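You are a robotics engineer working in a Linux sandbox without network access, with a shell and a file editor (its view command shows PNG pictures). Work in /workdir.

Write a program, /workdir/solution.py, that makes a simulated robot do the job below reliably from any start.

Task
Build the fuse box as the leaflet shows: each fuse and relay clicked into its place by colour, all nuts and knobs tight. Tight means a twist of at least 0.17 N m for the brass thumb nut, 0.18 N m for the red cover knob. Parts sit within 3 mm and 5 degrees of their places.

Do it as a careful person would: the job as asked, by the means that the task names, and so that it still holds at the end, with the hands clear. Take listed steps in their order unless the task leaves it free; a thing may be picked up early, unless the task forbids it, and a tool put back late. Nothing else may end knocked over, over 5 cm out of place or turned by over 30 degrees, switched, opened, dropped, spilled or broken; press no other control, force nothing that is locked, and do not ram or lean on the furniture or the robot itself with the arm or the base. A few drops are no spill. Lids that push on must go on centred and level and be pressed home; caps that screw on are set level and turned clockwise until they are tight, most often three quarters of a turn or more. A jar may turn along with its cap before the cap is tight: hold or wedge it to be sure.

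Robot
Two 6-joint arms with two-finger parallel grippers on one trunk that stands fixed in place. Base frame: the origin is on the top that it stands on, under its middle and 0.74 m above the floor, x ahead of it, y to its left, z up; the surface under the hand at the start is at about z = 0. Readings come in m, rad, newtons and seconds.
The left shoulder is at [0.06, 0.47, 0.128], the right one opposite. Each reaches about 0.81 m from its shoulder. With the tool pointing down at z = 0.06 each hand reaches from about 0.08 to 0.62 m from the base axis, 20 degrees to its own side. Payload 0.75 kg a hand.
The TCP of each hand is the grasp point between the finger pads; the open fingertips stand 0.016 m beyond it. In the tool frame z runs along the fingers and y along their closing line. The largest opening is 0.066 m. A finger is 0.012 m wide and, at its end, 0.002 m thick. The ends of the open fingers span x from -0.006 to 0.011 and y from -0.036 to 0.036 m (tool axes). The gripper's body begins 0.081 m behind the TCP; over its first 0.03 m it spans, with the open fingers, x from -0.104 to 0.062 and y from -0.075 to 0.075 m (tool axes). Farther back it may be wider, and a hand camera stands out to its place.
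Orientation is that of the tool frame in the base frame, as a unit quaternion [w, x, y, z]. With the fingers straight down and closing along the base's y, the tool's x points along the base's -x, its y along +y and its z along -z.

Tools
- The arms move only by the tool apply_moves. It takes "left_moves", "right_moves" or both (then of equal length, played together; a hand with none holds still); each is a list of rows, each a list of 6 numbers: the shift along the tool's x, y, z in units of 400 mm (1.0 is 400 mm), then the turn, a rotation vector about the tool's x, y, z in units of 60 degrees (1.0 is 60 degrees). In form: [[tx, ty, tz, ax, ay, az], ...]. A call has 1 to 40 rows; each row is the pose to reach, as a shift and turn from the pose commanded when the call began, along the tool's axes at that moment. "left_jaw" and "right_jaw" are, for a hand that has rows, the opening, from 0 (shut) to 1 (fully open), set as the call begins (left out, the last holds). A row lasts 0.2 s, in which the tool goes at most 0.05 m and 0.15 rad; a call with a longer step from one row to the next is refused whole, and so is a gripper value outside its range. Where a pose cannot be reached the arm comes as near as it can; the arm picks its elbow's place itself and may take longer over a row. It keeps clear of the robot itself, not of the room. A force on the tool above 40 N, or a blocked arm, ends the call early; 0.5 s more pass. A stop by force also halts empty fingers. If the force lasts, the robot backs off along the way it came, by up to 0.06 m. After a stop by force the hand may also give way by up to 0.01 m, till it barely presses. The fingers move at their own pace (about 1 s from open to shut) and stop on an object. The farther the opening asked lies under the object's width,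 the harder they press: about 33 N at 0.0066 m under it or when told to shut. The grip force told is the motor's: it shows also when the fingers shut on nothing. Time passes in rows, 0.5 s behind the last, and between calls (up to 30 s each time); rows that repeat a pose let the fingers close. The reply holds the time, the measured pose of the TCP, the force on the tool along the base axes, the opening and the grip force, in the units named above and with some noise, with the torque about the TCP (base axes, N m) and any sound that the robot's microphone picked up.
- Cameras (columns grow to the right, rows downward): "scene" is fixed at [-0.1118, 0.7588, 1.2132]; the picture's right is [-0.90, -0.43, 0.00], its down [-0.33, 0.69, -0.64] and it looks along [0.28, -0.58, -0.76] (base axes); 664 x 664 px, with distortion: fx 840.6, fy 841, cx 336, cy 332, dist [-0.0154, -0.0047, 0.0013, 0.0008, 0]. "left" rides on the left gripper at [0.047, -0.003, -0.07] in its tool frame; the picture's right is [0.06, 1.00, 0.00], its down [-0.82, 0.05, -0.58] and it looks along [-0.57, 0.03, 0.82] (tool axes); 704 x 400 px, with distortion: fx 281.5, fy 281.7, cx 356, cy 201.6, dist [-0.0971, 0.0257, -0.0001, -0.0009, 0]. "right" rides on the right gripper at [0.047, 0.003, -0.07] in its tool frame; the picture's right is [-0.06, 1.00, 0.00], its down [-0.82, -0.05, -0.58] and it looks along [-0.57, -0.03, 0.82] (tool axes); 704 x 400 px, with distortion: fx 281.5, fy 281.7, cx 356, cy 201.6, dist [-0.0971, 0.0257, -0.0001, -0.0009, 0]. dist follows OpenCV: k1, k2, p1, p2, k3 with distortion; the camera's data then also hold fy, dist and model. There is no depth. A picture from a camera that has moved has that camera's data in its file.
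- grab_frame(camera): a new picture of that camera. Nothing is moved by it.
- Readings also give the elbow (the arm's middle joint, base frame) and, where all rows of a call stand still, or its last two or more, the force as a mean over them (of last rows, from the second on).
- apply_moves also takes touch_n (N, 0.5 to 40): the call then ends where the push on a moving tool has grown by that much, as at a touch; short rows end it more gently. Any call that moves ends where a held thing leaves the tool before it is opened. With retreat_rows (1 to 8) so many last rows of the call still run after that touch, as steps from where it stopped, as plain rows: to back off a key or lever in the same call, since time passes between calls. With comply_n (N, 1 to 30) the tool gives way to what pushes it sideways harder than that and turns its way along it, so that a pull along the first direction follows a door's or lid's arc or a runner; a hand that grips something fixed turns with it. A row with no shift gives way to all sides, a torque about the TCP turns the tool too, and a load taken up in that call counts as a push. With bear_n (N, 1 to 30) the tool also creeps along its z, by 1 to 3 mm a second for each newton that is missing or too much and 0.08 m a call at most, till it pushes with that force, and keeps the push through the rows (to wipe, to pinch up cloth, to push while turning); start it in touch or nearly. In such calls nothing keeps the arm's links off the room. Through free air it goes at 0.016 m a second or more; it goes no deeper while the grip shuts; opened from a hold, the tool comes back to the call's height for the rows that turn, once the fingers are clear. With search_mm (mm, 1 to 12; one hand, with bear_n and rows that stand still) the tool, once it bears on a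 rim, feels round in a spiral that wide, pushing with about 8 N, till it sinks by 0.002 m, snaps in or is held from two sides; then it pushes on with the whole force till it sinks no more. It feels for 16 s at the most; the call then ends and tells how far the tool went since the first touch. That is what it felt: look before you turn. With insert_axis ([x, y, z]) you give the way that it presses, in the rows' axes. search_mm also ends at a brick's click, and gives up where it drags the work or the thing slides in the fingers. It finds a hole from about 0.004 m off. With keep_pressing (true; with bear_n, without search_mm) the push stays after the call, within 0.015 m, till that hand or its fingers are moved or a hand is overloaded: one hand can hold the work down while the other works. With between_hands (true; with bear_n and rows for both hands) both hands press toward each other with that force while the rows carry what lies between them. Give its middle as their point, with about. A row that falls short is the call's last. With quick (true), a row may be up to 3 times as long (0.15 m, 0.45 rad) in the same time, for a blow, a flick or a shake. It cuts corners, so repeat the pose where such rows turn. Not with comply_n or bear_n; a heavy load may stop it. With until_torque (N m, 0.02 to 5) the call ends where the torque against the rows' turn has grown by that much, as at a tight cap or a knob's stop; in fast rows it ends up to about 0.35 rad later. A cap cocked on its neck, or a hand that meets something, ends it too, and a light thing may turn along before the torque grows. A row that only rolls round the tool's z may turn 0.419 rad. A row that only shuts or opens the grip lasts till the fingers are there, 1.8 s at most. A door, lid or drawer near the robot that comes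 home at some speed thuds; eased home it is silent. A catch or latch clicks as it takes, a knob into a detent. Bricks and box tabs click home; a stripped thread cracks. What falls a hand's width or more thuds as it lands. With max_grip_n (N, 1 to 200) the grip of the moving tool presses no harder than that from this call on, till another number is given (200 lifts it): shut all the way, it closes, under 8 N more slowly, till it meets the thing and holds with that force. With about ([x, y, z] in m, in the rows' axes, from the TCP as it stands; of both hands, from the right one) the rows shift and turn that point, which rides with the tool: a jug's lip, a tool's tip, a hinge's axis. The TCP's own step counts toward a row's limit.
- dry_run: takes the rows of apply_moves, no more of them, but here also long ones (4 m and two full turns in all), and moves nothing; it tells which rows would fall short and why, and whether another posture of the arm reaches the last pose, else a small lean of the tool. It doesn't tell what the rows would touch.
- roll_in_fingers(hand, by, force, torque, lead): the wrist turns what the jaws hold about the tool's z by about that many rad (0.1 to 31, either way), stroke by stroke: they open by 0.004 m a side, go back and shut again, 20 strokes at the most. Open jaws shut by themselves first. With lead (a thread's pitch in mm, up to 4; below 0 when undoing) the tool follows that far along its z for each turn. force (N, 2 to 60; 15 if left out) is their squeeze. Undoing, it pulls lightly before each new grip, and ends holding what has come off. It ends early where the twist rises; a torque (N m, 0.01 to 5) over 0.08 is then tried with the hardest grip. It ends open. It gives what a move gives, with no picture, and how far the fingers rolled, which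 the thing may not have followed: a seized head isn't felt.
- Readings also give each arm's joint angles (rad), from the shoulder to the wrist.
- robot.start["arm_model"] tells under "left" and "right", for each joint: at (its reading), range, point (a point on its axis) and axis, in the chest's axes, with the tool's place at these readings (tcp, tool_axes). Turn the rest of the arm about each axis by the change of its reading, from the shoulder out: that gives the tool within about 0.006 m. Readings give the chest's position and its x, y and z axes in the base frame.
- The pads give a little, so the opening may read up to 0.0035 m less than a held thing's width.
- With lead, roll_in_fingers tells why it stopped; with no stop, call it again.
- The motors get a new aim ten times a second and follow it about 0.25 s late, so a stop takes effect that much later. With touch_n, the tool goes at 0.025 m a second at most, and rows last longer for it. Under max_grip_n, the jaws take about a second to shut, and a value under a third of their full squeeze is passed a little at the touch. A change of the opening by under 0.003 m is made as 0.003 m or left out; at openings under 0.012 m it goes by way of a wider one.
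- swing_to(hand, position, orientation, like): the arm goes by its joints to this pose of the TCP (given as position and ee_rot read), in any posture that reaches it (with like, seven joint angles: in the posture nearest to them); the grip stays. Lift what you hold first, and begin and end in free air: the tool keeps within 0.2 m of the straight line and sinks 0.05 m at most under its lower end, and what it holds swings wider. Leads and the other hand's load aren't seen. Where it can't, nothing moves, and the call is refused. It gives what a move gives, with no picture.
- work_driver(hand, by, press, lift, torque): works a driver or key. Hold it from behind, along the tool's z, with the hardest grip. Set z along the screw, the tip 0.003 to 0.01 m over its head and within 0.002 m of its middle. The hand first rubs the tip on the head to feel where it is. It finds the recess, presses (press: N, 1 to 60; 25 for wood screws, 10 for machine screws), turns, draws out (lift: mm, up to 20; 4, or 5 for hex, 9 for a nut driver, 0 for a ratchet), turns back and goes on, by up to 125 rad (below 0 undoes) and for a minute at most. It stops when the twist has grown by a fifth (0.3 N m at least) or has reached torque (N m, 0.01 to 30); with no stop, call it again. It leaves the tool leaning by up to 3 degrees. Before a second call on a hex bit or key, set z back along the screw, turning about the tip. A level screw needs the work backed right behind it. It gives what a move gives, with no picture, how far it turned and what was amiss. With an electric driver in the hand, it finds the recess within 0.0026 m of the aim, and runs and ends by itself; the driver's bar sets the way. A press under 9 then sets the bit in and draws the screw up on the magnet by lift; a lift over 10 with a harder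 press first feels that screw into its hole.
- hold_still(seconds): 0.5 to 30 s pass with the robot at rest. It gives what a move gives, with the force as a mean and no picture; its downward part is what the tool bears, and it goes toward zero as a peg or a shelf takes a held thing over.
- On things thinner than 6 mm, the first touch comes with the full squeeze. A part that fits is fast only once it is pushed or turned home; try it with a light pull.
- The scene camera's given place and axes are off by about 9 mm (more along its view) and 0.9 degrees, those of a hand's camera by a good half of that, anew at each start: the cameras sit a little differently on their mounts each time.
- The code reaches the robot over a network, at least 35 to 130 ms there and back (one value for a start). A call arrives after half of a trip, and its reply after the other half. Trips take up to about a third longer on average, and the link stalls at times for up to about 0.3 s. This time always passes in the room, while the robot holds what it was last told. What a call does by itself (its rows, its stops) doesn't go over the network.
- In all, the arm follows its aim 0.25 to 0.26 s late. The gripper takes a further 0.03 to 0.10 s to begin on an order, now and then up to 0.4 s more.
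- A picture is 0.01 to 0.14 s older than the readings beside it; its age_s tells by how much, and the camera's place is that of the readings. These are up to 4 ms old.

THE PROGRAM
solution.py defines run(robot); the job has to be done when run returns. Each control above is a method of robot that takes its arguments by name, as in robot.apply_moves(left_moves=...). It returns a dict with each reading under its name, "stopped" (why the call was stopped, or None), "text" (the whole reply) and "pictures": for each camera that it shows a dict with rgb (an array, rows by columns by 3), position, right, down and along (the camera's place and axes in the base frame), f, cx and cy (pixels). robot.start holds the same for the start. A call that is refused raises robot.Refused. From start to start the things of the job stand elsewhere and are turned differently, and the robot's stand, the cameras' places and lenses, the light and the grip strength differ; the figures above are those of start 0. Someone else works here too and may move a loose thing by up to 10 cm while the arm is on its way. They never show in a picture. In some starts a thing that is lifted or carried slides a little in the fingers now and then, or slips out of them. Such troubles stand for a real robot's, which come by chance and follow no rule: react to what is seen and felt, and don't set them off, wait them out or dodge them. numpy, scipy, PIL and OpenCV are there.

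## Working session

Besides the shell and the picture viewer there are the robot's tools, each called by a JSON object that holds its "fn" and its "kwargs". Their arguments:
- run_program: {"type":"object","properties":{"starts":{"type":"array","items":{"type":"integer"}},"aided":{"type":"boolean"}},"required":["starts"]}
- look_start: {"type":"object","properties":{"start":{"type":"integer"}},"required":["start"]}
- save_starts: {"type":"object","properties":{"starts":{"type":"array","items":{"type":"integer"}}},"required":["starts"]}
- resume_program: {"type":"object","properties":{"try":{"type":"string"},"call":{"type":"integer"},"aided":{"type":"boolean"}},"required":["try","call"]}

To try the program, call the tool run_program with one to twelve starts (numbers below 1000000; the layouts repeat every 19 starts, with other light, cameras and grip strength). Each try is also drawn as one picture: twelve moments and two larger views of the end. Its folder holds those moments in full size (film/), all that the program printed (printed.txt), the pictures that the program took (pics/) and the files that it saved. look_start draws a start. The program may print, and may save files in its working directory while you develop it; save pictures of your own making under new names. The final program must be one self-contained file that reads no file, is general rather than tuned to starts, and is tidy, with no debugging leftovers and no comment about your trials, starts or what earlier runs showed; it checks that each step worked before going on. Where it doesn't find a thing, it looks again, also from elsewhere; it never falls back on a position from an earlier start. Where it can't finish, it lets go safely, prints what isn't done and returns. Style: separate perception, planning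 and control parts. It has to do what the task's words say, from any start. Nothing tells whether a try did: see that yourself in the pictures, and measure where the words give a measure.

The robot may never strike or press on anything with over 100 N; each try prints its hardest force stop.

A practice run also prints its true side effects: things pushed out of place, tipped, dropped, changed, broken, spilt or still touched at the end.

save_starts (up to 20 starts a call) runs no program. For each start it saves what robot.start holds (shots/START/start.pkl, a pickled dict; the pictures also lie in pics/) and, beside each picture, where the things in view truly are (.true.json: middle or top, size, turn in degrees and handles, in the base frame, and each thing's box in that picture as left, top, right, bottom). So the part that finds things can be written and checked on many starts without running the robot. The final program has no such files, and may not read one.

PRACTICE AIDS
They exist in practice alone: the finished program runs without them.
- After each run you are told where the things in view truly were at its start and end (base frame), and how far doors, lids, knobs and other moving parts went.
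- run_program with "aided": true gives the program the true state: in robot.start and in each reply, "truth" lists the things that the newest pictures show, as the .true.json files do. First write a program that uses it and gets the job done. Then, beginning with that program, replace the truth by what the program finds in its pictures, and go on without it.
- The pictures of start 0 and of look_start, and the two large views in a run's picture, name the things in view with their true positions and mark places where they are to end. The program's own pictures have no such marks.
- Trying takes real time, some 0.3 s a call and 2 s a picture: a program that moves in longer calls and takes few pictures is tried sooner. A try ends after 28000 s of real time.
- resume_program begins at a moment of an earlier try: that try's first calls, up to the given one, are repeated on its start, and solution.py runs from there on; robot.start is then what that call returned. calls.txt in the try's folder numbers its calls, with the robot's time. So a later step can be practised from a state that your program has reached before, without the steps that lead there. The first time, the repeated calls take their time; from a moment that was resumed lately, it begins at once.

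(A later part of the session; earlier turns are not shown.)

```bash
cd /workdir; cat src/c_vision.py
```

```text
# ======================================================================================
# Perception: pictures, edges and model fitting
# ======================================================================================

PROFILE_STEP = 0.5  # px between the samples of a profile across an edge


class View:
    """A picture with its lens, its camera's pose and the pixels that no finger hides."""

    def __init__(self, picture):
        self.rgb = cv2.GaussianBlur(np.asarray(picture["rgb"], np.float32), (0, 0), 0.7)
        self.focal = np.array([picture["f"], picture.get("fy", picture["f"])], float)
        self.centre = np.array([picture["cx"], picture["cy"]], float) - 0.5
        self.distortion = np.array(picture.get("dist", np.zeros(5)), float)
        axes = np.column_stack([picture["right"], picture["down"], picture["along"]])
        self.pose = frame(picture["position"], Rotation.from_matrix(axes).as_matrix())
        self.clear = np.ones(self.rgb.shape[:2], np.float32)
        self.joints = self.hand = self.opening = None

    def pixels(self, points):
        """Pixels of points in the camera's frame."""
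        flat = np.clip(points[..., :2] / np.maximum(points[..., 2:], 1e-4), -3, 3)
        x, y = flat[..., 0], flat[..., 1]
        k1, k2, p1, p2 = self.distortion[:4]
        r2 = np.minimum(x * x + y * y, 3.0)
        radial = 1 + r2 * (k1 + k2 * r2)
        bent = np.stack([x * radial + 2 * p1 * x * y + p2 * (r2 + 2 * x * x),
                         y * radial + 2 * p2 * x * y + p1 * (r2 + 2 * y * y)], -1)
        return bent * self.focal + self.centre

    def project(self, pose, points):
        return self.pixels(carry(inverse(self.pose) @ pose, points))

    def ray(self, pixel):
        flat = cv2.undistortPoints(np.reshape((pixel - self.centre) / self.focal, (1, 1, 2)),
                                   np.eye(3), self.distortion).ravel()
        return unit(self.pose[:3, :3] @ np.r_[flat, 1])

    def shows(self, pixels):
        return sample(self.clear, pixels, cv2.BORDER_CONSTANT) > 0.99

    def hide(self, pose, outline, margin=7):
        """Marks what lies behind a closed outline as hidden."""
        outline = np.asarray(outline)
        dense = np.linspace(outline, np.roll(outline, -1, 0), 12, axis=1).reshape(-1, 3)
        polygon = [np.round(self.project(pose, dense)).astype(np.int32)]
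        cv2.fillPoly(self.clear, polygon, 0)
        cv2.polylines(self.clear, polygon, True, 0, margin)

    def hide_glare(self):
        glare = cv2.erode((self.rgb.min(-1) > 200).astype(np.uint8), np.ones((13, 13)))
        self.clear[cv2.dilate(glare, np.ones((21, 21))) > 0] = 0

    def colours(self, pose, points):
        """Colours of those of the points that are in sight."""
        pixels = self.project(pose, points)
        return sample(self.rgb, pixels)[self.shows(pixels)]

    def plan(self, image, middle, span, cell):
        """The image laid on the level plane through middle, and the plane's points."""
        steps = np.arange(-span, span + cell / 2, cell)
        points = np.stack(np.meshgrid(steps, steps, [0.0]), -1)[:, :, 0] + middle
        pixels = self.project(np.eye(4), points)
        return sample(image, pixels), self.shows(pixels), points


def sample(image, pixels, border=cv2.BORDER_REPLICATE):
    grid = np.asarray(pixels, np.float32).reshape(len(pixels), -1, 2)
    values = cv2.remap(image, grid, None, cv2.INTER_LINEAR, borderMode=border)
    return values.reshape(pixels.shape[:-1] + image.shape[2:])


def brightness(rgb):
    return rgb.mean(-1)


def chroma(rgb):
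    """Colour as a complex number: its angle is the hue, its size the saturation."""
    red, green, blue = np.moveaxis(rgb, -1, 0)
    return (red - (green + blue) / 2 + 0.866j * (green - blue)) / (rgb.max(-1) + 12)


def ramp(value, low, high):
    return np.clip((value - low) / (high - low), 0, 1).astype(np.float32)


def tinted(hue, width, weak=0.12, strong=0.3):
    """A measure from 0 to 1 of how well colours match a hue (degrees)."""
    def likeness(rgb):
        colour = chroma(rgb) * np.exp(-1j * hue * DEG)
        return ramp(abs(colour), weak, strong) * ramp(abs(np.angle(colour)) / DEG, 2 * width, width)
    return likeness


def greyness(rgb):
    return ramp(abs(chroma(rgb)), 0.25, 0.1)


def redness(rgb):
    return rgb[..., 0] - rgb[..., 1:].mean(-1)


def across(values, pixels):
    """The profiles so many pixels further in and further out."""
    steps = round(pixels / PROFILE_STEP)
    return np.roll(values, steps, 1), np.roll(values, -steps, 1)


def any_step(profiles):
    inner, outer = across(profiles, 1)
    return np.linalg.norm(inner - outer, axis=-1) / 14


def bright_inside(profiles):
    inner, outer = across(brightness(profiles), 1)
    return (inner - outer) / 8


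def dark_inside(profiles):
    return -bright_inside(profiles)


def colour_inside(likeness):
    def strength(profiles):
        inner, outer = across(likeness(profiles), 2.5)
        return any_step(profiles) * ramp(inner - outer, -0.15, 0.45) * ramp(inner, 0, 0.3)
    return strength


def line_of(measure, half_width, contrast):
    def strength(profiles):
        values = measure(profiles)
        inner, outer = across(values, half_width)
        is_line = ramp(values - np.maximum(inner, outer), -contrast / 4, contrast / 4)
        return (values - (inner + outer) / 2) * is_line / contrast
    return strength


@dataclass
class Edge:
    """Points along an edge of a model. Strength rates profiles; 1 is a faint edge."""
    points: np.ndarray
    along: np.ndarray
    outward: np.ndarray
    strength: Callable
    noise: float = 1.0  # px

    def moved(self, pose):
        axes = pose[:3, :3].T
        return Edge(carry(pose, self.points), self.along @ axes, self.outward @ axes,
                    self.strength, self.noise)

    def only(self, keep):
        return Edge(self.points[keep], self.along[keep], self.outward[keep],
                    self.strength, self.noise)

    def unhidden(self, solids, eye):
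        hidden = np.zeros(len(self.points), bool)
        for solid in solids:
            hidden |= solid.hides(self.points, eye)
        return self.only(~hidden)


def joined(edges):
    stacks = [np.vstack([getattr(edge, name) for edge in edges])
              for name in ("points", "along", "outward")]
    return Edge(*stacks, edges[0].strength, edges[0].noise)


def polygon(corners, spacing, strength, noise=1.0):
    points, along = [], []
    for start, end in zip(corners, np.roll(corners, -1, 0)):
        count = int(np.linalg.norm(end - start) / spacing)
        for share in np.linspace(0, 1, count + 2)[1:-1]:
            points.append(start + share * (end - start))
            along.append(unit(end - start))
    points, along = np.reshape(points, (-1, 3)), np.reshape(along, (-1, 3))
    return Edge(points, along, unit(points - np.mean(corners, 0)), strength, noise)


def rectangle(x, y, z, width, depth):
    return np.array([[x + a * width / 2, y + b * depth / 2, z]
                     for a, b in ((-1, -1), (1, -1), (1, 1), (-1, 1))])


def circle(middle, radius, strength, noise=1.0, count=28):
    outward = spokes(count)
    return Edge(middle + radius * outward, np.cross(Z, outward), outward, strength, noise)


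def flanks(eye, place, radius, low, high, strength, noise):
    """The two sides of an upright cylinder."""
    outward = np.repeat([[1], [-1]], 5, 0) * unit(np.cross(Z, np.r_[place[:2] - eye[:2], 0]))
    heights = np.tile(np.linspace(low, high, 7)[1:-1], 2)[:, None]
    return Edge(np.r_[place[:2], 0] + radius * outward + heights * Z, np.tile(Z, (10, 1)),
                outward, strength, noise)


def hull_from(eye, vertices):
    """The vertices on the outline of a convex body, in order."""
    ahead = unit(vertices.mean(0) - eye)
    sideways = np.linalg.svd(ahead[None])[2][1:]
    rays = vertices - eye
    flat = (rays @ sideways.T) / (rays @ ahead)[:, None]
    return vertices[cv2.convexHull(flat.astype(np.float32), returnPoints=False).ravel()]


def bevelled_box(size, foot=0.0, bevel=1.1 * MM):
    half = size / 2
    return np.array([(foot + half[2]) * Z + np.array(signs) * (half - bevel * (1 - axis))
                     for signs in product((-1, 1), repeat=3) for axis in np.eye(3)])


class Profiles:
    """Edge strengths along the normals of a model's edges, as the pictures show them."""

    def __init__(self, views, model, pose, reach):
        self.offsets = np.arange(-reach, reach + 0.01, PROFILE_STEP)
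        border = 10
        wide = np.arange(-border, len(self.offsets) + border) * PROFILE_STEP - reach
        strengths, slopes, noises, shown = [], [], [], []
        nudged = [pose @ twist(step) for step in np.eye(6) * 1e-5]
        edges = [(view, edge) for view in views
                 for edge in model(origin(inverse(pose) @ view.pose)) if len(edge.points)]
        for view, edge in edges:
            pixels = view.project(pose, edge.points)
            along = unit(view.project(pose, edge.points + 1e-4 * edge.along) - pixels)
            outward = view.project(pose, edge.points + 1e-4 * edge.outward) - pixels
            normal = along[:, ::-1] * [-1, 1]
            normal *= np.where((normal * outward).sum(1) < 0, -1, 1)[:, None]
            line = pixels[:, None] + wide[:, None] * normal[:, None]
            colours = np.mean([sample(view.rgb, line + side * along[:, None])
                               for side in (-1.3, 0, 1.3)], 0)
            strengths.append((edge.strength(colours) * view.shows(line))[:, border:-border])
            slopes.append(np.column_stack(
                [((view.project(other, edge.points) - pixels) * normal).sum(1) / 1e-5
                 for other in nudged]))
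            noises.append(np.full(len(pixels), edge.noise))
            shown.append(view.shows(pixels))
        self.shown = np.concatenate(shown)
        self.strengths = np.maximum(np.vstack(strengths), 0)[self.shown]
        self.slopes = np.vstack(slopes)[self.shown]
        self.noises = np.concatenate(noises)[self.shown]

    def peaks(self):
        """How far out each edge point truly lies (px), and how sure that is (0 to 1)."""
        nearness = np.exp(-0.7 * (self.offsets / self.offsets[-1]) ** 2)
        best = (np.sqrt(self.strengths) * nearness)[:, 1:-1].argmax(1) + 1
        rows = np.arange(len(best))
        for _ in range(2):
            uphill = np.argmax([self.strengths[rows, best + side] for side in (-1, 0, 1)], 0)
            best = np.clip(best + uphill - 1, 1, len(self.offsets) - 2)
        before, peak, after = (self.strengths[rows, best + side] for side in (-1, 0, 1))
        fraction = np.clip((after - before) / (2 * (2 * peak - before - after) + 1e-9), -1, 1)
        sure = ramp(peak, 0.5, 1.5) * (peak >= np.maximum(before, after))
        return self.offsets[best] + PROFILE_STEP * fraction, sure

    def best_guess(self, spread):
        """The change of pose within the spread that puts most points on an edge."""
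        random = np.random.default_rng(0)
        votes = self.strengths / (self.strengths + 2) / self.noises[:, None]
        rows = np.arange(len(votes))
        leaders = np.zeros((1, 6))
        for scale, count in ((1.2, 2500), (0.35, 60), (0.12, 40)):
            blur = max(1.0, 0.2 * scale * self.offsets[-1])
            soft = gaussian_filter1d(maximum_filter1d(votes, int(blur) | 1), blur)
            soft[:, [0, -1]] = 0
            jitter = random.normal(size=(count, len(leaders), 6)) * spread * scale
            guesses = np.vstack([leaders, (leaders + jitter).reshape(-1, 6)])
            places = (guesses @ self.slopes.T - self.offsets[0]) / PROFILE_STEP + 0.5
            scores = soft[rows, np.clip(places, 0, votes.shape[1] - 1).astype(int)].sum(1)
            scores *= 1 - 0.004 * ((guesses / spread) ** 2).sum(1)
            leaders = guesses[np.argsort(-scores)[:25]]
        return leaders[0]


@dataclass
class Fit:
    pose: np.ndarray
    matched: float = 0.0  # number of edge points that lie on an edge
    share: float = 0.0  # their share of the points in sight
    covariance: np.ndarray = None

    @property
    def score(self):
        return self.matched * self.share


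def spread_of(flat, height, tilt, yaw):
    """How far a pose may be off, from millimetres and degrees."""
    return np.array([flat * MM, flat * MM, height * MM, tilt * DEG, tilt * DEG, yaw * DEG])


def fit_model(views, model, guess, spread):
    """Moves a model from the guess onto the pictures' edges; model(eye) gives its edges."""
    pose = guess
    found = Profiles(views, model, pose, 2)
    for scale in (1, 0.3):
        if len(found.slopes) < 8:
            return Fit(guess)
        reach = 3 * np.percentile(np.linalg.norm(found.slopes * spread * scale, axis=1), 80)
        if reach > 3:
            found = Profiles(views, model, pose, min(round(reach) + 1, 60))
            pose = pose @ twist(found.best_guess(spread * scale))
    return refine(views, model, pose, guess, spread)


def refine(views, model, pose, guess, spread):
    """Sharpens a pose that is nearly right, weighing the edges against the guess."""
    for reach in (4, 3, 2):
        found = Profiles(views, model, pose, reach)
        if len(found.slopes) < 8:
            return Fit(guess)
        offsets, sure = found.peaks()
        drift, step = untwist(inverse(guess) @ pose), np.zeros(6)
        for _ in range(6):
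            misses = offsets - found.slopes @ step
            weights = sure / found.noises ** 2 / (1 + (misses / (0.3 * reach)) ** 2) ** 2
            information = found.slopes.T @ (found.slopes * weights[:, None]) + np.diag(spread ** -2)
            step = np.linalg.solve(
                information, found.slopes.T @ (weights * offsets) - drift / spread ** 2)
        pose = pose @ twist(step)
    matched = float((sure * (abs(misses) < 0.5 + 0.6 * found.noises)).sum())
    return Fit(pose, matched, matched / len(sure), np.linalg.inv(information))


def best_fit(views, model, guesses, spread):
    return max((fit_model(views, model, guess, spread) for guess in guesses),
               key=lambda fit: fit.score, default=Fit(np.eye(4)))


def propose(view, image, patches, middle, span, yaws, scales=(1.0,), cell=1.5 * MM, count=4):
    """Level poses near middle where a pattern of (corners, weight) patches suits the image."""
    plan, shown, points = view.plan(image, middle, span, cell)
    size = int(max(np.linalg.norm(corners[:, :2], axis=1).max() for corners, _ in patches)
               * max(scales) / cell) + 12
    around = cv2.GaussianBlur(plan * shown, (0, 0), 5) / (
        cv2.GaussianBlur(shown.astype(np.float32), (0, 0), 5) + 1e-3)
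    plan = np.pad((plan - around) * shown, size)
    eye, proposals = origin(view.pose), []
    for yaw, scale in product(yaws, scales):
        pattern = np.zeros((2 * size + 1,) * 2, np.float32)
        for corners, weight in patches:
            layer = np.zeros((6 * size + 3,) * 2, np.float32)
            flat = 3 * (carry(turn(Z, yaw), corners)[:, :2] * scale / cell + size) + 1
            cv2.fillPoly(layer, [np.round(flat).astype(np.int32)], weight)
            pattern += cv2.resize(layer, pattern.shape, interpolation=cv2.INTER_AREA)
        pattern = cv2.GaussianBlur(pattern, (0, 0), 1.0)
        match = cv2.matchTemplate(plan, pattern / np.linalg.norm(pattern), cv2.TM_CCORR)
        for _ in range(count if len(yaws) == 1 else 1):
            _, score, _, (column, row) = cv2.minMaxLoc(match)
            cv2.circle(match, (column, row), 6, -1e9, -1)
            place = eye + (points[row, column] - eye) / scale
            proposals.append((score, level(*place, yaw)))
    return [pose for _, pose in sorted(proposals, key=lambda item: -item[0])[:count]]
```

```bash
cd /workdir; cat src/d_models.py
```

```text
# ======================================================================================
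# Perception: the things of the job
# ======================================================================================

WHITE_LINE = line_of(brightness, 2.5, 12)
RED_LINE = line_of(redness, 4, 10)


def finger_edges(opening):
    edges = []
    for side, (ends, shares, outward) in product((-1, 1), (
            (FINGER_BACK, np.linspace(0.3, 0.95, 14), X),
            (FINGER_END, np.linspace(0.25, 0.75, 5), -Y),
            (FINGER_FRONT, np.linspace(0.05, 0.9, 20), -Y))):
        start, end = (ends + Y * opening / 2) * [1, side, 1]
        rows = np.ones((len(shares), 1))
        edges.append(Edge(start + shares[:, None] * (end - start), rows * unit(end - start),
                          rows * outward * [1, side, 1], dark_inside, 0.4))
    return [joined(edges)]


def hide_fingers(view):
    knuckle = 0.75 * FINGER_BACK[0] + 0.25 * FINGER_BACK[1]
    outline = np.array([knuckle, FINGER_BACK[1], *FINGER_END, FINGER_FRONT[1],
                        FINGER_FRONT[1] + [-0.01, 0, -0.025], FINGER_FRONT[1] + [0, 0.1, -0.025],
                        knuckle + 0.08 * Y])
    view.clear[:] = 1
    for side in (-1, 1):
        view.hide(view.hand, (outline + Y * view.opening / 2) * [1, side, 1])


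def find_mount(views, told):
    """The camera's pose on the tool, from where the fingers show; None if they do not."""
    spread = spread_of(5, 5, 0.3, 0.3)

    def fits_from(mount):
        fits = []
        for view in views:
            view.pose, view.clear[:] = np.eye(4), 1
            edges = [edge.moved(inverse(mount)) for edge in finger_edges(view.opening)]
            fits.append(fit_model([view], lambda eye: edges, np.eye(4), spread))
        return [fit for fit in fits if abs(untwist(fit.pose)[3:]).max() < 1.3 * DEG]

    best = max(fits_from(told), key=lambda fit: fit.matched, default=Fit(np.eye(4)))
    rough = told @ frame(-origin(best.pose))
    spread[:3] = 1.2 * MM
    good = [fit for fit in fits_from(rough) if fit.share > 0.75]
    if len(good) < 3:
        return None
    prior = np.diag(spread ** -2)
    weights = [np.linalg.inv(fit.covariance) for fit in good]
    change = np.linalg.solve(sum(weights) - (len(good) - 1) * prior,
                             sum(w @ untwist(fit.pose) for w, fit in zip(weights, good)))
    return rough @ inverse(twist(change))


def slab_edges(size, eye, spacing, noise):
    """The rim of a slab's top, and the foot of each wall that faces the eye."""
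    rim = polygon(rectangle(0, 0, size[2], *size[:2]), spacing, any_step, noise)
    facing = ((eye - rim.points) * np.cross(rim.along, Z)).sum(1) > 0
    walls = joined([rim.only(facing), rim.only(facing).moved(shift(z=-size[2]))])
    walls.noise = 1.7 * noise
    return [rim.only(~facing), walls]


def socket_marks(grown=0.0):
    return [rectangle(*place, BOX_TOP, *(size + grown))
            for places, size in ((FUSE_SOCKETS, FUSE_MARK), (RELAY_SOCKETS, RELAY_MARK))
            for place in places]


BOX_MARKS = joined([polygon(mark, 5 * MM, WHITE_LINE, 0.5) for mark in socket_marks()])
BOX_RIM = polygon(rectangle(0, 0, BOX_TOP, *BOX_SIZE[:2]), 10 * MM, any_step, 1.5)


def box_model(eye):
    return [BOX_MARKS, BOX_RIM]


def propose_box(view, middle, span, yaws, scales):
    lines = cv2.morphologyEx(brightness(view.rgb), cv2.MORPH_TOPHAT, np.ones((7, 7)))
    patches = [(mark, weight) for weight in (1, -1) for mark in socket_marks(weight * 1.5 * MM)]
    poses = propose(view, np.minimum(lines, 60), patches, np.r_[middle[:2], BOX_TOP], span, yaws, scales)
    return [pose @ shift(z=-BOX_TOP) for pose in poses]


def outline_strength(kind):
    if kind.hue is None or kind is RELAYS["blue"]:
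        return any_step
    return colour_inside(tinted(*kind.hue))


def block_edges(kind, eye):
    body = bevelled_box(kind.size - kind.base * Z, kind.base, kind.bevel)
    outline = polygon(hull_from(eye, body), 2.2 * MM, outline_strength(kind))
    top = rectangle(0, 0, kind.height, *(kind.size[:2] - 2 * kind.bevel))
    return [outline.only(outline.points[:, 2] < kind.height - 2.2 * MM), polygon(top, 2.5 * MM, any_step, 1.3)]


def fallen_block_edges(kind, eye):
    outline = polygon(hull_from(eye, bevelled_box(kind.size, 0, kind.bevel)), 2.2 * MM, outline_strength(kind))
    corners = [(0, -0.5, 0), (0, -0.5, -1), (0, 0.5, -1), (0, 0.5, 0)]
    blades = joined([polygon(np.multiply(corners, (0, width, BLADES)) + (x, y, 0), 2.5 * MM, any_step)
                     for x, y, width in kind.blades if np.sign(x) * unit(eye)[0] > -0.75])
    blades = blades.only(blades.points[:, 2] < 0).unhidden([Solid(shift(), kind.size)], eye)
    seam = polygon(rectangle(0, 0, kind.base, *kind.size[:2]), 2.2 * MM, any_step)
    seam = seam.only(np.cross(seam.along, Z) @ unit(eye) * bool(kind.base) > 0.2)
    return [edge.only(abs(edge.along @ unit(eye)) < 0.96) for edge in (outline, blades, seam)]


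def strap_edges(kind, eye):
    body, strap = solids_of(kind, shift())
    outline = polygon(hull_from(eye, bevelled_box(kind.size, 0, kind.bevel)), 2.5 * MM, outline_strength(kind), 1.5)
    rim = polygon(hull_from(eye, bevelled_box(STRAP_SIZE, STRAP_FOOT, 0)), 1.5 * MM, any_step, 1.3)
    thinned = (abs(rim.along[:, 1]) > 0.5) | (np.arange(len(rim.points)) % 3 == 0)
    holes = [circle(np.r_[y, 0, STRAP_FOOT + 1.3 * MM], kind.bore / 2, any_step, count=10) for _, y in STUDS]
    metal = joined([rim.only(thinned), *holes])
    return [outline.unhidden([strap], eye), metal.only(abs(metal.points[:, 0]) > 16 * MM).unhidden([body], eye)]


def nut_edges(kind, eye):
    radius, strength = kind.size[0] / 2 - 0.15 * MM, outline_strength(kind)
    face, back, mouth = (kind.height, HUB, kind.height) if eye[2] > HUB else (HUB, kind.height, 0)
    near = spokes(28) @ eye > radius
    edges = [circle(face * Z, radius, strength).only(~near),
             circle(back * Z, radius, strength, 1.5).only(near),
             circle(face * Z, radius, any_step, 1.5).only(spokes(28) @ eye > 2.5 * radius)]
    if abs(unit(eye)[2]) > 0.3:
        edges.append(circle(mouth * Z, kind.bore / 2, any_step, 0.7, 16))
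    if unit(eye)[2] < 0.6:
        hub = joined([flanks(eye, (0, 0), kind.hub / 2, 0, HUB, any_step, 1),
                      circle(0 * Z, kind.hub / 2, any_step, count=20)])
        edges += [flanks(eye, (0, 0), radius, HUB, kind.height, strength, 1.5),
                  hub.unhidden([Solid(shift(z=HUB), kind.size - HUB * Z)], eye)]
    return edges


def washer_edges(kind, eye):
    radius, face = kind.size[0] / 2, kind.height * Z * (eye[2] > 0)
    bore = circle(face, kind.bore / 2, any_step, count=16)
    if abs(unit(eye)[2]) > 0.55:
        return [circle(face, radius, any_step, count=32), bore]
    rims = joined([circle(z * Z, radius, any_step, count=32) for z in (0, kind.height)])
    return [rims.only(rims.outward @ eye > 0), bore.only(bore.outward @ eye < 0)]


def cover_edges(kind, eye):
    gasket = rectangle(0, 0, GASKET_SIZE[2], *GASKET_SIZE[:2])
    handle = hull_from(eye, bevelled_box(HANDLE_SIZE, LID_SIZE[2]))
    return [polygon(gasket, 6 * MM, RED_LINE), polygon(handle, 3 * MM, any_step)]


def model_of(kind, upright=True):
    return partial({"block": block_edges if upright else fallen_block_edges, "strap": strap_edges,
                    "nut": nut_edges, "washer": washer_edges, "cover": cover_edges}[kind.shape], kind)


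def fit_held(view, kind, hold):
    """A part between the fingers: about where it was, or else slid and tipped."""
    spread = np.r_[mm(0.8, 0.4, 0.8), np.array([0.5, 1.5, 0.5]) * DEG]
    if not kind.span:
        view = copy(view)
        view.clear = np.ones_like(view.clear)

    def best_of(*ranges):
        guesses = [view.hand @ frame(FINGERTIP + mm(x, 0, -rise)) @ turn(Y, tip * DEG)
                   @ frame(-FINGERTIP) @ hold for x, rise, tip in product(*ranges)]
        return best_fit([view], model_of(kind), guesses, spread)

    flat = kind is WASHER
    near = best_of((0, -2, 2), [0] if flat else (-1.3, 1.3), [0])
    near = refine([view], model_of(kind), near.pose, view.hand @ hold, spread * [2.5, 1, 0.5 if flat else 2, 1, 1, 1])
    if near.share > 0.68:
        return near
    slid = best_of(range(-6, 7, 3), range(-6, 13, 3), range(-18, 19, 6))
    note('   slid?', P6(inverse(view.hand @ hold) @ slid.pose), round(slid.matched), round(slid.share, 2), round(near.share, 2))  #DEV
    return slid if slid.share > near.share + 0.17 else near


def pin_edges(eye):
    """The studs and posts: their sides and the rims of their bevelled tips."""
    edges = [flanks(eye, post, PILLAR_SIZE[0] / 2, 40 * MM, PILLAR_SIZE[2], any_step, 0.7) for post in POSTS]
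    for places, size in ((STUDS, STUD_SIZE), (POSTS, POST_SIZE)):
        for place in places:
            edges += [flanks(eye, place, size[0] / 2, size[2] - 13 * MM, size[2], any_step, 0.7),
                      circle(np.r_[place, size[2]], size[0] / 2 - 0.75 * MM, any_step, count=10)]
    return joined(edges)


def pillar_model(eye):
    """The rim of the nearer pillar's top, but for the side behind its post."""
    middle = np.r_[POSTS[int(eye[0] > 0)], PILLAR_SIZE[2] - 0.7 * MM]
    rim = circle(middle, PILLAR_SIZE[0] / 2 + 0.5 * MM, bright_inside, 0.7)
    return [rim.only(rim.outward @ unit((eye - middle) * [1, 1, 0]) > -0.6)]


def assembly_model(mounted, held):
    """The box with the parts on it, less what they and a held one hide; all as (kind, pose)."""
    screens = [solids_of(kind, pose)[kind is COVER:] for kind, pose in mounted + held]
    is_open = all(kind is not COVER for kind, _ in mounted)

    def model(eye):
        own = [BOX_MARKS, pin_edges(eye), BOX_RIM][:2 + is_open]
        edges = [edge.unhidden(sum(screens, []), eye) for edge in own]
        for index, (kind, pose) in enumerate(mounted):
            if not kind.round:
                others = sum(screens[:index] + screens[index + 1:], [Solid(shift(), BOX_SIZE)])
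                edges += [replace(edge, noise=2.5).moved(pose).unhidden(others, eye)
                          for edge in model_of(kind)(carry(inverse(pose), eye))[:1 if kind.span else 2]]
        return edges
    return model


def rack_model(eye):
    slots = [(slot, FUSES["red"]) for slot in FUSE_SLOTS] + [(slot, RELAYS["blue"]) for slot in RELAY_SLOTS]
    blocks = [polygon(hull_from(eye, slot + bevelled_box(kind.size)), 6 * MM, any_step)
              for slot, kind in slots]
    return [*slab_edges(RACK_SIZE, eye, 5 * MM, 1), joined(blocks)]


def tray_model(eye):
    pins = [circle(np.r_[peg[:2], PEG_SIZE[2]], 2.4 * MM, any_step, 2, 12) for peg in PEGS]
    return [*slab_edges(TRAY_SIZE, eye, 5 * MM, 1), joined(pins)]


def propose_plate(view, size, middle, span, yaws, scales):
    patches = [(rectangle(0, 0, 0, *(size[:2] + margin)), weight)
               for margin, weight in ((14 * MM, -1), (0, 2), (-14 * MM, -1))]
    paleness = -np.minimum(abs(chroma(view.rgb)), 0.3).astype(np.float32)
    poses = propose(view, paleness, patches, np.r_[middle[:2], size[2]], span, yaws, scales, 2.5 * MM)
    return [pose @ shift(z=-size[2]) for pose in poses]


def propose_cover(view, middle, span, yaws, scales):
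    lines = cv2.morphologyEx(redness(view.rgb), cv2.MORPH_TOPHAT, np.ones((9, 9)))
    patches = [(rectangle(0, 0, 0, *(GASKET_SIZE[:2] + 4 * MM * weight)), weight) for weight in (1, -1)]
    return propose(view, np.minimum(lines, 25), patches, middle, span, yaws, scales, 2.5 * MM)


def find_leaflet(views):
    """The pose in which the leaflet's pale margin shows best, or None."""
    def margin(grown):
        return carry(LEAFLET_FACE, np.array(
            [(0, y * LEAFLET_WIDTH, -grown) for y in np.linspace(-0.48, 0.48, 9)]
            + [(0, side * (LEAFLET_WIDTH / 2 + grown), z) for z in mm(20, 50, 80, 110) for side in (-1, 1)]))

    images = [cv2.blur(greyness(view.rgb) * ramp(brightness(view.rgb), 60, 140), (3, 3)) for view in views]
    places = np.array(list(product(np.arange(0.36, 0.62, 0.008), np.arange(-0.4, 0.2, 0.008), [0])))
    choices = [(10, None)]
    for yaw in np.arange(-26, 27, 2) * DEG:
        scores = 0
        for view, image in zip(views, images):
            inner, outer = (view.project(shift(), places[:, None] + carry(turn(Z, yaw), margin(grown)))
                            for grown in mm(-7, 7))
            scores += ((sample(image, inner) - sample(image, outer)) * view.shows(inner) * view.shows(outer)).sum(1)
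        choices.append((scores.max(), level(*places[scores.argmax()], yaw)))
    note('leaflet', max(score for score, _ in choices))  #DEV
    return max(choices, key=lambda choice: choice[0])[1]


def sort_by_colour(views, poses, kinds):
    """Which of the kinds of block stands at each of the poses."""
    top = np.array(list(product((-0.25, 0.25), (-0.4, -0.25, 0.25, 0.4), [1]))) * kinds[0].size
    colours = np.array([np.median(np.vstack([view.colours(pose, top) for view in views]), 0)
                        for pose in poses])
    lightness = brightness(colours) / brightness(colours).max()

    def mismatch(kind):
        if kind.hue is None:
            return abs(chroma(colours)) + abs(lightness - (1 if kind is RELAYS["white"] else 0.8))
        return abs(chroma(colours) - 0.5 * np.exp(1j * kind.hue[0] * DEG))

    costs = np.nan_to_num([mismatch(kind) for kind in kinds]).T ** 2
    return [kinds[index] for index in linear_sum_assignment(costs)[1]]


def likeness_of(view, kind):
    """How much each pixel looks like a kind of part, from 0 to 1. Washers show by their rims."""
    if kind is WASHER:
        shade = np.log(view.rgb + 20)
        steepness = np.hypot(cv2.Sobel(shade, -1, 1, 0), cv2.Sobel(shade, -1, 0, 1)).max(-1)
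        return cv2.GaussianBlur(ramp(steepness, 0.06, 0.6), (0, 0), 1)
    if kind.hue is None:
        likeness = greyness(view.rgb) * ramp(brightness(view.rgb), 0, 255)
    else:
        likeness = tinted(*kind.hue, weak=0.1, strong=0.85)(view.rgb)
        likeness = cv2.morphologyEx(likeness, cv2.MORPH_CLOSE, np.ones((19 if kind.round else 5,) * 2))
    return cv2.morphologyEx(likeness, cv2.MORPH_OPEN, np.ones((5, 5)))


def rays_to_patches(view, likeness):
    """Rays through the middles of part-sized patches that stand out."""
    middles = []
    for least in np.arange(0.2, 0.95, 0.07):
        mask = cv2.morphologyEx(np.uint8(likeness * view.clear > least), cv2.MORPH_OPEN, np.ones((3, 3)))
        _, _, stats, centroids = cv2.connectedComponentsWithStats(mask)
        for area, middle in zip(stats[:, cv2.CC_STAT_AREA], centroids):
            if 60 < area < 4500 and all(np.hypot(*(middle - other)) > 5 for other in middles):
                middles.append(middle)
    return [view.ray(middle) for middle in middles]


def crossings(views, rays):
    """Points where the rays of two views nearly meet; the closest meetings first."""
    found, points = [], []
    for first, second in combinations(range(len(views)), 2):
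        eyes = np.array([origin(views[first].pose), origin(views[second].pose)])
        for pair in map(np.array, product(rays[first], rays[second])):
            lengths = np.linalg.lstsq(pair.T * [1, -1], eyes[1] - eyes[0], rcond=None)[0]
            ends = eyes + pair * lengths[:, None]
            found.append((np.linalg.norm(ends[0] - ends[1]), ends.mean(0)))
    for miss, point in sorted(found, key=lambda item: item[0]):
        if miss < 6 * MM and all(np.linalg.norm(point - other) > 3 * MM for other in points):
            points.append(point)
    return points


def stances_of(kind):
    """Rotations that cover all the ways that a part may lie."""
    rolls = [0] if kind.round else range(0, 180, 30)
    angles = [(yaw, tip, roll) for tip in range(0, 181, 30) for roll in rolls[:6 if tip % 180 else 1]
              for yaw in range(0, 360 if tip % 180 else 1 if kind.round else 180, 20)]
    return Rotation.from_euler("ZYZ", angles, degrees=True).as_matrix()


def rays_to_rings(view, likeness, middle):
    patches = [(spokes(24) * (diameter / 2 + weight * 0.7 * MM), weight)
               for diameter in (WASHER.size[0], WASHER.bore) for weight in (1, -1)]
    patches += [(spokes(24) * (7 + weight) * MM, -weight) for weight in (1, -1)]
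    return [unit(origin(pose) - origin(view.pose)) for height in (4 * MM, BOX_TOP)
            for pose in propose(view, likeness, patches, np.r_[middle[:2], height], 0.15, [0.0],
                                cell=0.7 * MM, count=10)]


def propose_parts(views, kind, middle, floor_at, is_possible):
    """For each of a few places, the poses in which a part best fills its colour in all views."""
    images = [likeness_of(view, kind) for view in views]
    rays = [rays_to_patches(view, image) + (rays_to_rings(view, image, middle) if kind is WASHER else [])
            for view, image in zip(views, images)]
    shells = ((1, 1), (0.47, 0.5), (0.74, -0.5), (1.4, -0.6)) if kind is WASHER else ((0.8, 1), (1.5, -0.6))
    stances, rated = np.tile(stances_of(kind), (2, 1, 1)), []
    skin = (Solid(shift(), kind.size, kind.round).points() - kind.middle) @ stances.transpose(0, 2, 1)
    for point in crossings(views, rays):
        middles = np.tile(point, (len(stances), 1))
        middles[:, 2] = floor_at(point) - skin[..., 2].min(1)
        if abs(point[2] - middles[0, 2]) > 35 * MM or not is_possible(middles[0]) and not is_possible(point):
            continue
        middles[len(stances) // 2:, 2] = np.maximum(point[2], middles[len(stances) // 2:, 2] - 5 * MM)
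        scores = 0.03 * abs(stances[:, 2]).max(1) ** 8
        for (view, image), (scale, weight) in product(zip(views, images), shells):
            pixels = view.project(shift(), middles[:, None] + scale * skin)
            scores += weight * np.where(view.shows(pixels), sample(image, pixels), 0.3).mean(1) / len(views)
        best = np.argsort(-scores)
        flat = [index for index in best if stances[index, 2, 2] < -0.99 and index < len(stances) // 2]
        rated.append((scores.max(), point, [frame(middles[index], stances[index]) @ frame(-kind.middle)
                                            for index in [*best[:10], *flat]]))
    places, proposals = [], []
    for _, point, poses in sorted(rated, key=lambda item: -item[0]):
        if all(np.hypot(*(point - place)[:2]) > 6 * MM for place in places):
            places.append(point)
            proposals.append(poses)
    return proposals[:10 if kind is WASHER else 4]


def fits_any_way_up(views, kind, guesses):
    """The best fit near the guesses, and fits that are turned by quarter turns from there."""
    model = model_of(kind, upright=False)
    rough = best_fit(views, model, guesses, spread_of(2.5, 2.5, 7, 7)).pose
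    rough = best_fit(views, model, [rough @ twist(step) for step in np.vstack([np.eye(6), -np.eye(6)])
                                    * spread_of(1, 1, 12, 12)], spread_of(1.5, 1.5, 5, 5)).pose
    tips = [turn(Y, quarter * np.pi / 2) for quarter in range(4)] + [turn(X, side * np.pi / 2) for side in (-1, 1)]
    middle = frame(kind.middle + HUB / 2 * Z * bool(kind.hub))
    return [fit_model(views, model, rough @ middle @ tip @ turn(Z, yaw) @ inverse(middle), spread_of(1.5, 1.5, 5, 5))
            for tip, yaw in product(tips[:1 if kind is WASHER else 6], [0] if kind.round else [0, np.pi / 2])]


def fit_at_rest(views, kind, pose, floor):
    """A fit of a part that lies flat on a floor, on the side that is nearest to it in the pose."""
    if kind.round:
        pose = pose @ turn(Z, np.arctan2(pose[2, 1], pose[2, 0]))
    axis = abs(pose[2, :3]).argmax()
    tipped = Rotation.align_vectors([Z], [pose[:3, axis] * np.sign(pose[2, axis])])[0].as_matrix()
    middle = np.r_[carry(pose, kind.middle)[:2], floor + kind.size[axis] / 2]
    spread = np.roll(spread_of(1.5, 0.7, 0.6, 4).reshape(2, 3), axis + 1, 1).ravel()
    return fit_model(views, model_of(kind, upright=False),
                     frame(middle, tipped @ pose[:3, :3]) @ frame(-kind.middle), spread)


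def has_its_colour(views, kind, pose):
    """Whether what has the shape of a part is not plainly of another colour."""
    if kind is WASHER:
        colours = np.vstack([view.colours(pose, 7 * MM * spokes(12)) for view in views])
        return tinted(25, 30, 0.3, 0.5)(colours).sum() < 0.5 * len(colours)
    points = kind.middle + (Solid(shift(), kind.size, kind.round).points() - kind.middle) * 0.6
    colours = np.vstack([view.colours(pose, points) for view in views])
    likeness = tinted(*kind.hue)(colours) if kind.hue else abs(chroma(colours)) < 0.22
    shows_base = kind.base and pose[2, 2] < -0.3
    return likeness.sum() > (0.15 if shows_base else 0.45) * len(colours)


def slots_for(kind, rack):
    """The poses in which a kind of part can stand in the rack."""
    slots = FUSE_SLOTS if kind in FUSES.values() else RELAY_SLOTS if kind in RELAYS.values() else []
    return [rack @ frame(slot) for slot in slots]


def washers_at_pegs(tray):
    """Poses of a washer that lies on a peg's shoulder or leans against it."""
    leaning = shift(*mm(12, 0, -3.7)) @ turn(Y, 34 * DEG)
    return [tray @ frame(peg) @ stance for peg in PEGS
            for stance in [shift()] + [turn(Z, angle * DEG) @ leaning for angle in range(0, 360, 20)]]
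```

```bash
cd /workdir; cat src/e_arm.py src/f_control.py
```

```text
# ======================================================================================
# The arm's model
# ======================================================================================


class Chain:
    """An arm's kinematics, and how its true pose departs from what the motors read."""

    ERROR_SPREAD = np.r_[[0.05] * 6, [0.02] * 4, 0.3 * MM, 0.15 * MM, 0.4 * MM, [0.004] * 3]
    LAG_SPREAD = np.array([1.5, 5, 2, 2, 2, 2]) / 1000
    STIFFNESS = np.array([100, 300, 350, 60, 100, 10])  # N m / rad

    def __init__(self, description, chest):
        self.used = [index for index, axis in enumerate(description["axis"]) if np.any(axis)]
        self.rest = np.array(description["at"])[self.used]
        self.limits = np.array(description["range"])[self.used]
        self.usable = self.limits + np.outer([0.1, 0.1, 0.35, 1.7, 0.05, 0.1], [1, -1])
        self.usable[4, 0] = 0.3  # the wrist must not pass through straight
        self.pivots = carry(chest, np.array(description["point"])[self.used])
        self.axes = unit(np.array(description["axis"])[self.used] @ chest[:3, :3].T)
        tool_axes = Rotation.from_matrix(np.transpose(description["tool_axes"])).as_matrix()
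        self.tool = chest @ frame(description["tcp"], tool_axes)
        self.shoulder = self.pivots[1]
        self.sense = np.sign(self.axes[0, 2])  # the left arm's turning joints count backwards
        self.errors = np.zeros(len(self.ERROR_SPREAD))  # joint zeros, flex, tool
        self.extra_lag = np.zeros((2, 6))  # sag and friction, as learnt from small moves

    def forward(self, joints):
        """The tool's pose as it would be read, and its Jacobian."""
        pose, axes, pivots = np.eye(4), [], []
        for axis, pivot, angle in zip(self.axes, self.pivots, joints - self.rest):
            axes.append(pose[:3, :3] @ axis)
            pivots.append(pose[:3, :3] @ pivot + pose[:3, 3])
            rotation = cv2.Rodrigues(axis * angle)[0]
            pose = pose @ frame(pivot - rotation @ pivot, rotation)
        pose = pose @ self.tool
        return pose, np.hstack([np.cross(axes, origin(pose) - pivots), axes]).T

    def truly(self, joints, errors=None):
        """The tool's true pose, and its Jacobian."""
        errors = self.errors if errors is None else errors
        levers = self.forward(joints)[1][2]
        pose, jacobian = self.forward(joints + errors[:6] + np.r_[0, errors[6:10], 0] * levers)
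        return pose @ twist(errors[10:]), jacobian

    def refined(self, joints, read_pose):
        """The coarse joint readings, sharpened by the reading of the tool's pose."""
        pose, jacobian = self.forward(joints)
        weights = np.repeat([5.0, 0.8], 3)
        rows = np.vstack([jacobian * weights[:, None], np.eye(6)])
        misses = np.r_[gap(pose, read_pose) * weights, np.zeros(6)]
        return joints + np.linalg.lstsq(rows, misses, rcond=None)[0]

    def bearing(self, position):
        return np.arctan2(position[1] - self.shoulder[1], position[0] - self.shoulder[0])

    def wound_heading(self, hand):
        """The hand's heading, counted without passing the wrist's end stop."""
        bearing = self.bearing(origin(hand))
        return bearing + wrapped(heading_of(hand) - bearing)

    def swivel(self, start, goal):
        return self.wound_heading(goal) - self.wound_heading(start)

    def between(self, start, goal, share):
        """A pose on the straight way, turning the way round that the wrist can."""
        swivel = self.swivel(start, goal)
        pose = between(start, frame(origin(goal), (turn(Z, -swivel) @ goal)[:3, :3]), share)
        return frame(origin(pose), (turn(Z, swivel * share) @ pose)[:3, :3])

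    def solve(self, goal, joints=None):
        """Joint readings that put the tool truly at the goal, or None."""
        if joints is None:
            bearing = self.bearing(origin(goal))
            roll = bearing - self.wound_heading(goal)
            joints = [self.sense * bearing, 0.1, 1.6, 0, 1.4, self.sense * roll]
        joints = np.array(joints, float)
        for _ in range(30):
            pose, jacobian = self.truly(joints)
            miss = gap(pose, goal)
            if abs(miss).max() < 2e-5:
                return joints
            step = np.linalg.solve(jacobian.T @ jacobian + 1e-6 * np.eye(6), jacobian.T @ miss)
            joints += step * min(1, 0.4 / abs(step).max())
        return None

    def ease(self, goal):
        """How far the joints stay from their ends and the elbow from straight; < 0 out of reach."""
        joints = self.solve(goal)
        if joints is None:
            return -1.0
        return float(np.minimum(joints - self.usable[:, 0], self.usable[:, 1] - joints).min())

    def lag(self, joints):
        """By how much each joint sags under the arm's weight, and trails from friction."""
        levers = -self.forward(joints)[1][2]
        upper, fore, hand = levers[1] - levers[2], levers[2] - levers[4], levers[4]
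        sag = [0, 47 * upper + 36 * fore + 8 * hand - 1, 29 * fore + 7 * hand,
               51 * levers[3], 25 * hand, 0]
        friction = [2.5, 6 + 32 * max(upper, 0), 5.5, 3, 3.5, 2.6]
        return np.array([sag, friction]) / 1000 + self.extra_lag

    def learn(self, asked, made):
        """Adapts the lag to how far the joints went in free air."""
        short = np.clip(asked - made, -0.004, 0.004) * (asked != 0)
        self.extra_lag += 0.15 * np.array([-short, short * np.sign(asked)])
        self.extra_lag = np.clip(self.extra_lag, [[-1], [-0.4]] * self.LAG_SPREAD, self.LAG_SPREAD)

    def strain(self, joints, force):
        """How far beyond their readings the joints must aim for the tool to exert a force."""
        return self.forward(joints)[1][:3].T @ force / self.STIFFNESS


@dataclass
class Sighting:
    """A level thing on the table, as a hand's camera saw it."""
    chain: Chain
    joints: np.ndarray
    thing: str
    in_tool: np.ndarray
    covariance: np.ndarray


def calibrate(sightings):
    """Sets the chains' errors so that all sightings agree; gives the things' poses."""
    chains = list(dict.fromkeys(sighting.chain for sighting in sightings))
    rough = {s.thing: s.chain.truly(s.joints)[0] @ s.in_tool for s in sightings}
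    whiteners = [np.linalg.inv(np.linalg.cholesky(s.covariance)) for s in sightings]

    def unpack(values):
        errors, places = np.split(values, [len(chains) * len(Chain.ERROR_SPREAD)])
        return (dict(zip(chains, errors.reshape(len(chains), -1))),
                {thing: level(x, y, 0, yaw) for thing, (x, y, yaw) in zip(rough, places.reshape(-1, 3))})

    def misses(values):
        errors, poses = unpack(values)
        rows = [error / Chain.ERROR_SPREAD for error in errors.values()]
        for s, whitener in zip(sightings, whiteners):
            seen = s.chain.truly(s.joints, errors[s.chain])[0] @ s.in_tool
            rows.append(whitener @ untwist(inverse(seen) @ poses[s.thing]))
        return np.concatenate(rows)

    start = np.concatenate([chain.errors for chain in chains]
                           + [[*origin(pose)[:2], yaw_of(pose)] for pose in rough.values()])
    result = least_squares(misses, start, x_scale="jac", max_nfev=4)
    result = least_squares(misses, result.x, x_scale="jac", loss="soft_l1", f_scale=2, max_nfev=4)
    errors, poses = unpack(result.x)
    for chain, error in errors.items():
        chain.errors = error
    calibrate.last = result.fun  #DEV
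    return poses


# ======================================================================================
# Control
# ======================================================================================

ROW_UNITS = np.repeat([0.4, 60 * DEG], 3)
ROW_LIMITS = 0.049, 0.147
ROW_TIME = 0.2
ROWS_PER_CALL = 40
FULL_SQUEEZE, LIGHT_SQUEEZE, SLACK_SQUEEZE = 200, 15, 9  # N


class Setback(Exception):
    """A step did not go as planned."""


class OutOfReach(Setback):
    """The hand cannot get to where it is needed."""


def reading_of(reply, side):
    w, x, y, z = reply[side + "_ee_rot"]
    return frame(reply[side + "_position"], Rotation.from_quat([x, y, z, w]).as_matrix())


def steps_for(start, goal, length, angle):
    difference = gap(start, goal)
    return max(np.linalg.norm(difference[:3]) / length, np.linalg.norm(difference[3:]) / angle)


class Arm:
    """Moves one arm in true coordinates and takes pictures with its camera."""

    def __init__(self, robot, side):
        start = robot.start
        chest = frame(start["chest position"], np.transpose(start["chest axes"]))
        self.robot, self.side = robot, side
        self.chain = Chain(start["arm_model"][side], chest)
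        self.shunned = TRUNK + [FAR_SIDE]  # what is too tall to pass over
        self.clicks = 0
        self.read(start)
        self.commanded = self.reading
        self.mount = inverse(self.reading) @ View(start["pictures"][side]).pose

    def read(self, reply):
        self.reply = reply  #DEV
        self.reading = reading_of(reply, self.side)
        angles = np.array(reply[self.side + "_joint angles"])[self.chain.used]
        self.joints = self.chain.refined(angles, self.reading)
        self.opening = reply[self.side + "_width"]
        self.clicks += any(sound in str(reply.get("heard")) for sound in ("snap", "click"))

    @property
    def pose(self):
        return self.chain.truly(self.joints)[0]

    @property
    def rolled(self):
        return self.chain.sense * self.joints[5]

    def look(self):
        view = View(self.robot.grab_frame(camera=self.side)["pictures"][self.side])
        view.joints, view.opening = self.joints, self.opening
        self.orient(view)
        keep(self, view)  #DEV
        return view

    def orient(self, view):
        """Sets a picture's pose by the present calibration."""
        view.hand = self.chain.truly(view.joints)[0]
        view.pose = view.hand @ self.mount
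        hide_fingers(view)

    def swing(self, joints):
        """Goes to these joint readings through free air; the commanded pose is known after it."""
        aim = self.chain.forward(joints - self.chain.lag(joints)[0])[0]
        x, y, z, w = Rotation.from_matrix(aim[:3, :3]).as_quat().tolist()
        posture = np.zeros(7)
        posture[self.chain.used] = joints
        self.read(self.robot.swing_to(hand=self.side, position=origin(aim).tolist(),
                                      orientation=[w, x, y, z], like=posture.tolist()))
        self.commanded = aim

    def steady(self):
        """Commands the pose where the arm rests; stops and long series of calls blur it."""
        with suppress(self.robot.Refused):
            self.swing(self.joints)

    def play(self, rows, opening=None, **options):
        """One call with shifts and turns from the commanded pose; gives why it stopped, if it did."""
        options[self.side + "_moves"] = (np.array(rows) / ROW_UNITS).tolist()
        if opening is not None:
            options[self.side + "_jaw"] = float(np.clip(opening / WIDEST, 0, 1))
        reply = self.robot.apply_moves(**options)
        self.read(reply)
        self.commanded = self.commanded @ twist(rows[-1])
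        fell_short = "out of reach" in reply["text"]
        if reply["stopped"] or fell_short:
            self.commanded = self.reading
            self.steady()
        if fell_short:
            note('   SHORT', reply['text'].split('arm can:')[1][:110].split('\n')[0], self.joints)  #DEV
            raise OutOfReach("the arm fell short")
        return reply["stopped"]

    def send(self, aims, opening=None):
        rows = [self.commanded]
        for aim in aims:
            start, count = rows[-1], int(steps_for(rows[-1], aim, *ROW_LIMITS)) + 1
            rows += [between(start, aim, (index + 1) / count) for index in range(count)]
        for first in range(1, len(rows), ROWS_PER_CALL):
            stop = self.play([untwist(inverse(self.commanded) @ row)
                              for row in rows[first:first + ROWS_PER_CALL]], opening)
            if stop:
                raise Setback(stop)

    def track(self, goals, speed):
        """Joint readings along straight lines through the goals, easing off at the end."""
        poses = [self.pose]
        for goal in goals:
            start = poses[-1]
            count = int(max(steps_for(start, goal, speed * ROW_TIME, 0.13),
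                            abs(self.chain.swivel(start, goal)) / 0.13) + 0.999)
            poses += [self.chain.between(start, goal, (index + 1) / count) for index in range(count)]
        poses = poses[:-1] or poses
        poses += [between(poses[-1], goals[-1], share) for share in (0.6, 0.9, 1)]
        path = [self.joints]
        for pose in poses[1:]:
            path.append(self.chain.solve(pose, path[-1]))
            if path[-1] is None:
                raise OutOfReach("it is out of the arm's reach")
        return path

    def move(self, *goals, speed=0.18, opening=None, push=0.0):
        """Follows straight lines, aiming ahead of sag and friction; ends pushing down so hard."""
        path, aims, sense = self.track(goals, speed), [], np.zeros(6)
        for index, joints in enumerate(path[1:]):
            sag, friction = self.chain.lag(joints)
            sense = np.clip(sense + (joints - path[index]) / 0.0008, -1, 1)
            aims.append(joints - sag + friction * sense)
        if push:
            strain = self.chain.strain(joints, -push * Z)
            strain += friction * np.clip(strain / 0.002, -1, 1)
            aims += [joints - sag + strain * share for share in (0.5, 0.7, 0.85, 1, 1)]
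        else:
            aims += [aims[-1], aims[-1], joints - sag]
        self.send([self.chain.forward(aim)[0] for aim in aims], opening)
        moved(self, path, sense, goals[-1], push)  #DEV

    def nudge(self, change):
        """Turns some joints a little while friction holds the others."""
        sag, friction = self.chain.lag(self.joints)
        before = self.joints  #DEV
        rest = self.joints + change - sag
        aims = [rest + friction * np.sign(change)] * 3 + [rest]
        self.send([self.chain.forward(aim)[0] for aim in aims])
        nudged(self, before, change)  #DEV

    def slopes(self, point):
        """How a point that rides with the tool moves and swivels with each joint."""
        pose, jacobian = self.chain.truly(self.joints)
        return np.vstack([jacobian[:3] + np.cross(jacobian[3:].T, pose[:3, :3] @ point).T, jacobian[5]])

    def settle(self, goal, point, within, height_within=0.8 * MM):
        """Brings a point that rides with the tool exactly to where it is at the goal."""
        self.steady()
        if steps_for(self.pose, goal, 5 * MM, 1.3 * DEG) > 1:
            self.move(goal, speed=0.05)
        for _ in range(8):
            miss = np.r_[carry(goal, point) - carry(self.pose, point), gap(self.pose, goal)[5]]
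            slopes = self.slopes(point)
            used = [0 if abs(unit(slopes[:3, 0]) @ miss[:3]) > 1.3 * MM else 3, 1, 4, 5]
            wanted = np.linalg.solve(slopes[:, used], miss)
            levers = np.r_[np.linalg.norm(slopes[:3, used[:3]], axis=0), 0.07]
            needed = abs(wanted) * levers > [within, height_within, within, within]
            if not needed.any():
                break
            change, before = np.zeros(6), self.joints
            change[used] = wanted * needed
            self.nudge(change)
            if abs(self.joints - before)[2] > 0.006:  # the elbow was to stay
                note('    runaway', (self.joints - before) * 1000)  #DEV
                self.steady()
            else:
                self.chain.learn(change, self.joints - before)
        note('    settled', _, (carry(self.pose, point) - carry(goal, point)) * 1000, self.chain.extra_lag.ravel() * 1000)  #DEV

    def lower(self, point, by):
        """Lowers a riding point by the shoulder alone; gives how far it sank."""
        before = carry(self.pose, point)[2]
        self.nudge(-np.eye(6)[1] * by / self.slopes(point)[2, 1])
        return before - carry(self.pose, point)[2]

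    def dip(self, goal, point, below, within, above=3.5 * MM):
        """Lowers a riding point exactly through its place at the goal."""
        slope = self.slopes(point)[:3, 1]
        self.settle(frame(slope / slope[2] * above) @ goal, point, within, 0.4 * above)
        self.lower(point, (carry(self.pose, point) - carry(goal, point))[2] + below)

    def sink(self, point, height):
        """Lowers a riding point in gentle steps; tells whether it got down to the height."""
        for _ in range(5):
            if carry(self.pose, point)[2] < height or self.lower(point, 3.5 * MM) < MM:
                break
        return carry(self.pose, point)[2] < height

    def roll(self, angle, speed, **options):
        """Turns the wrist alone; gives how far it went and whether a twist stopped it."""
        count, before = min(int(abs(angle) / speed / ROW_TIME) + 1, ROWS_PER_CALL), self.rolled
        stop = self.play([np.eye(6)[5] * angle * (index + 1) / count for index in range(count)], **options)
        return self.rolled - before, "torque" in str(stop)

    def open_to(self, opening):
        self.send([self.commanded] * 2, opening)

    def shut(self, squeeze=FULL_SQUEEZE):
        self.play(np.zeros((2, 6)), 0, max_grip_n=squeeze)

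    def holds(self, kind):
        return abs(self.opening + MM - kind.size[:2]).min() < 3.5 * MM
```

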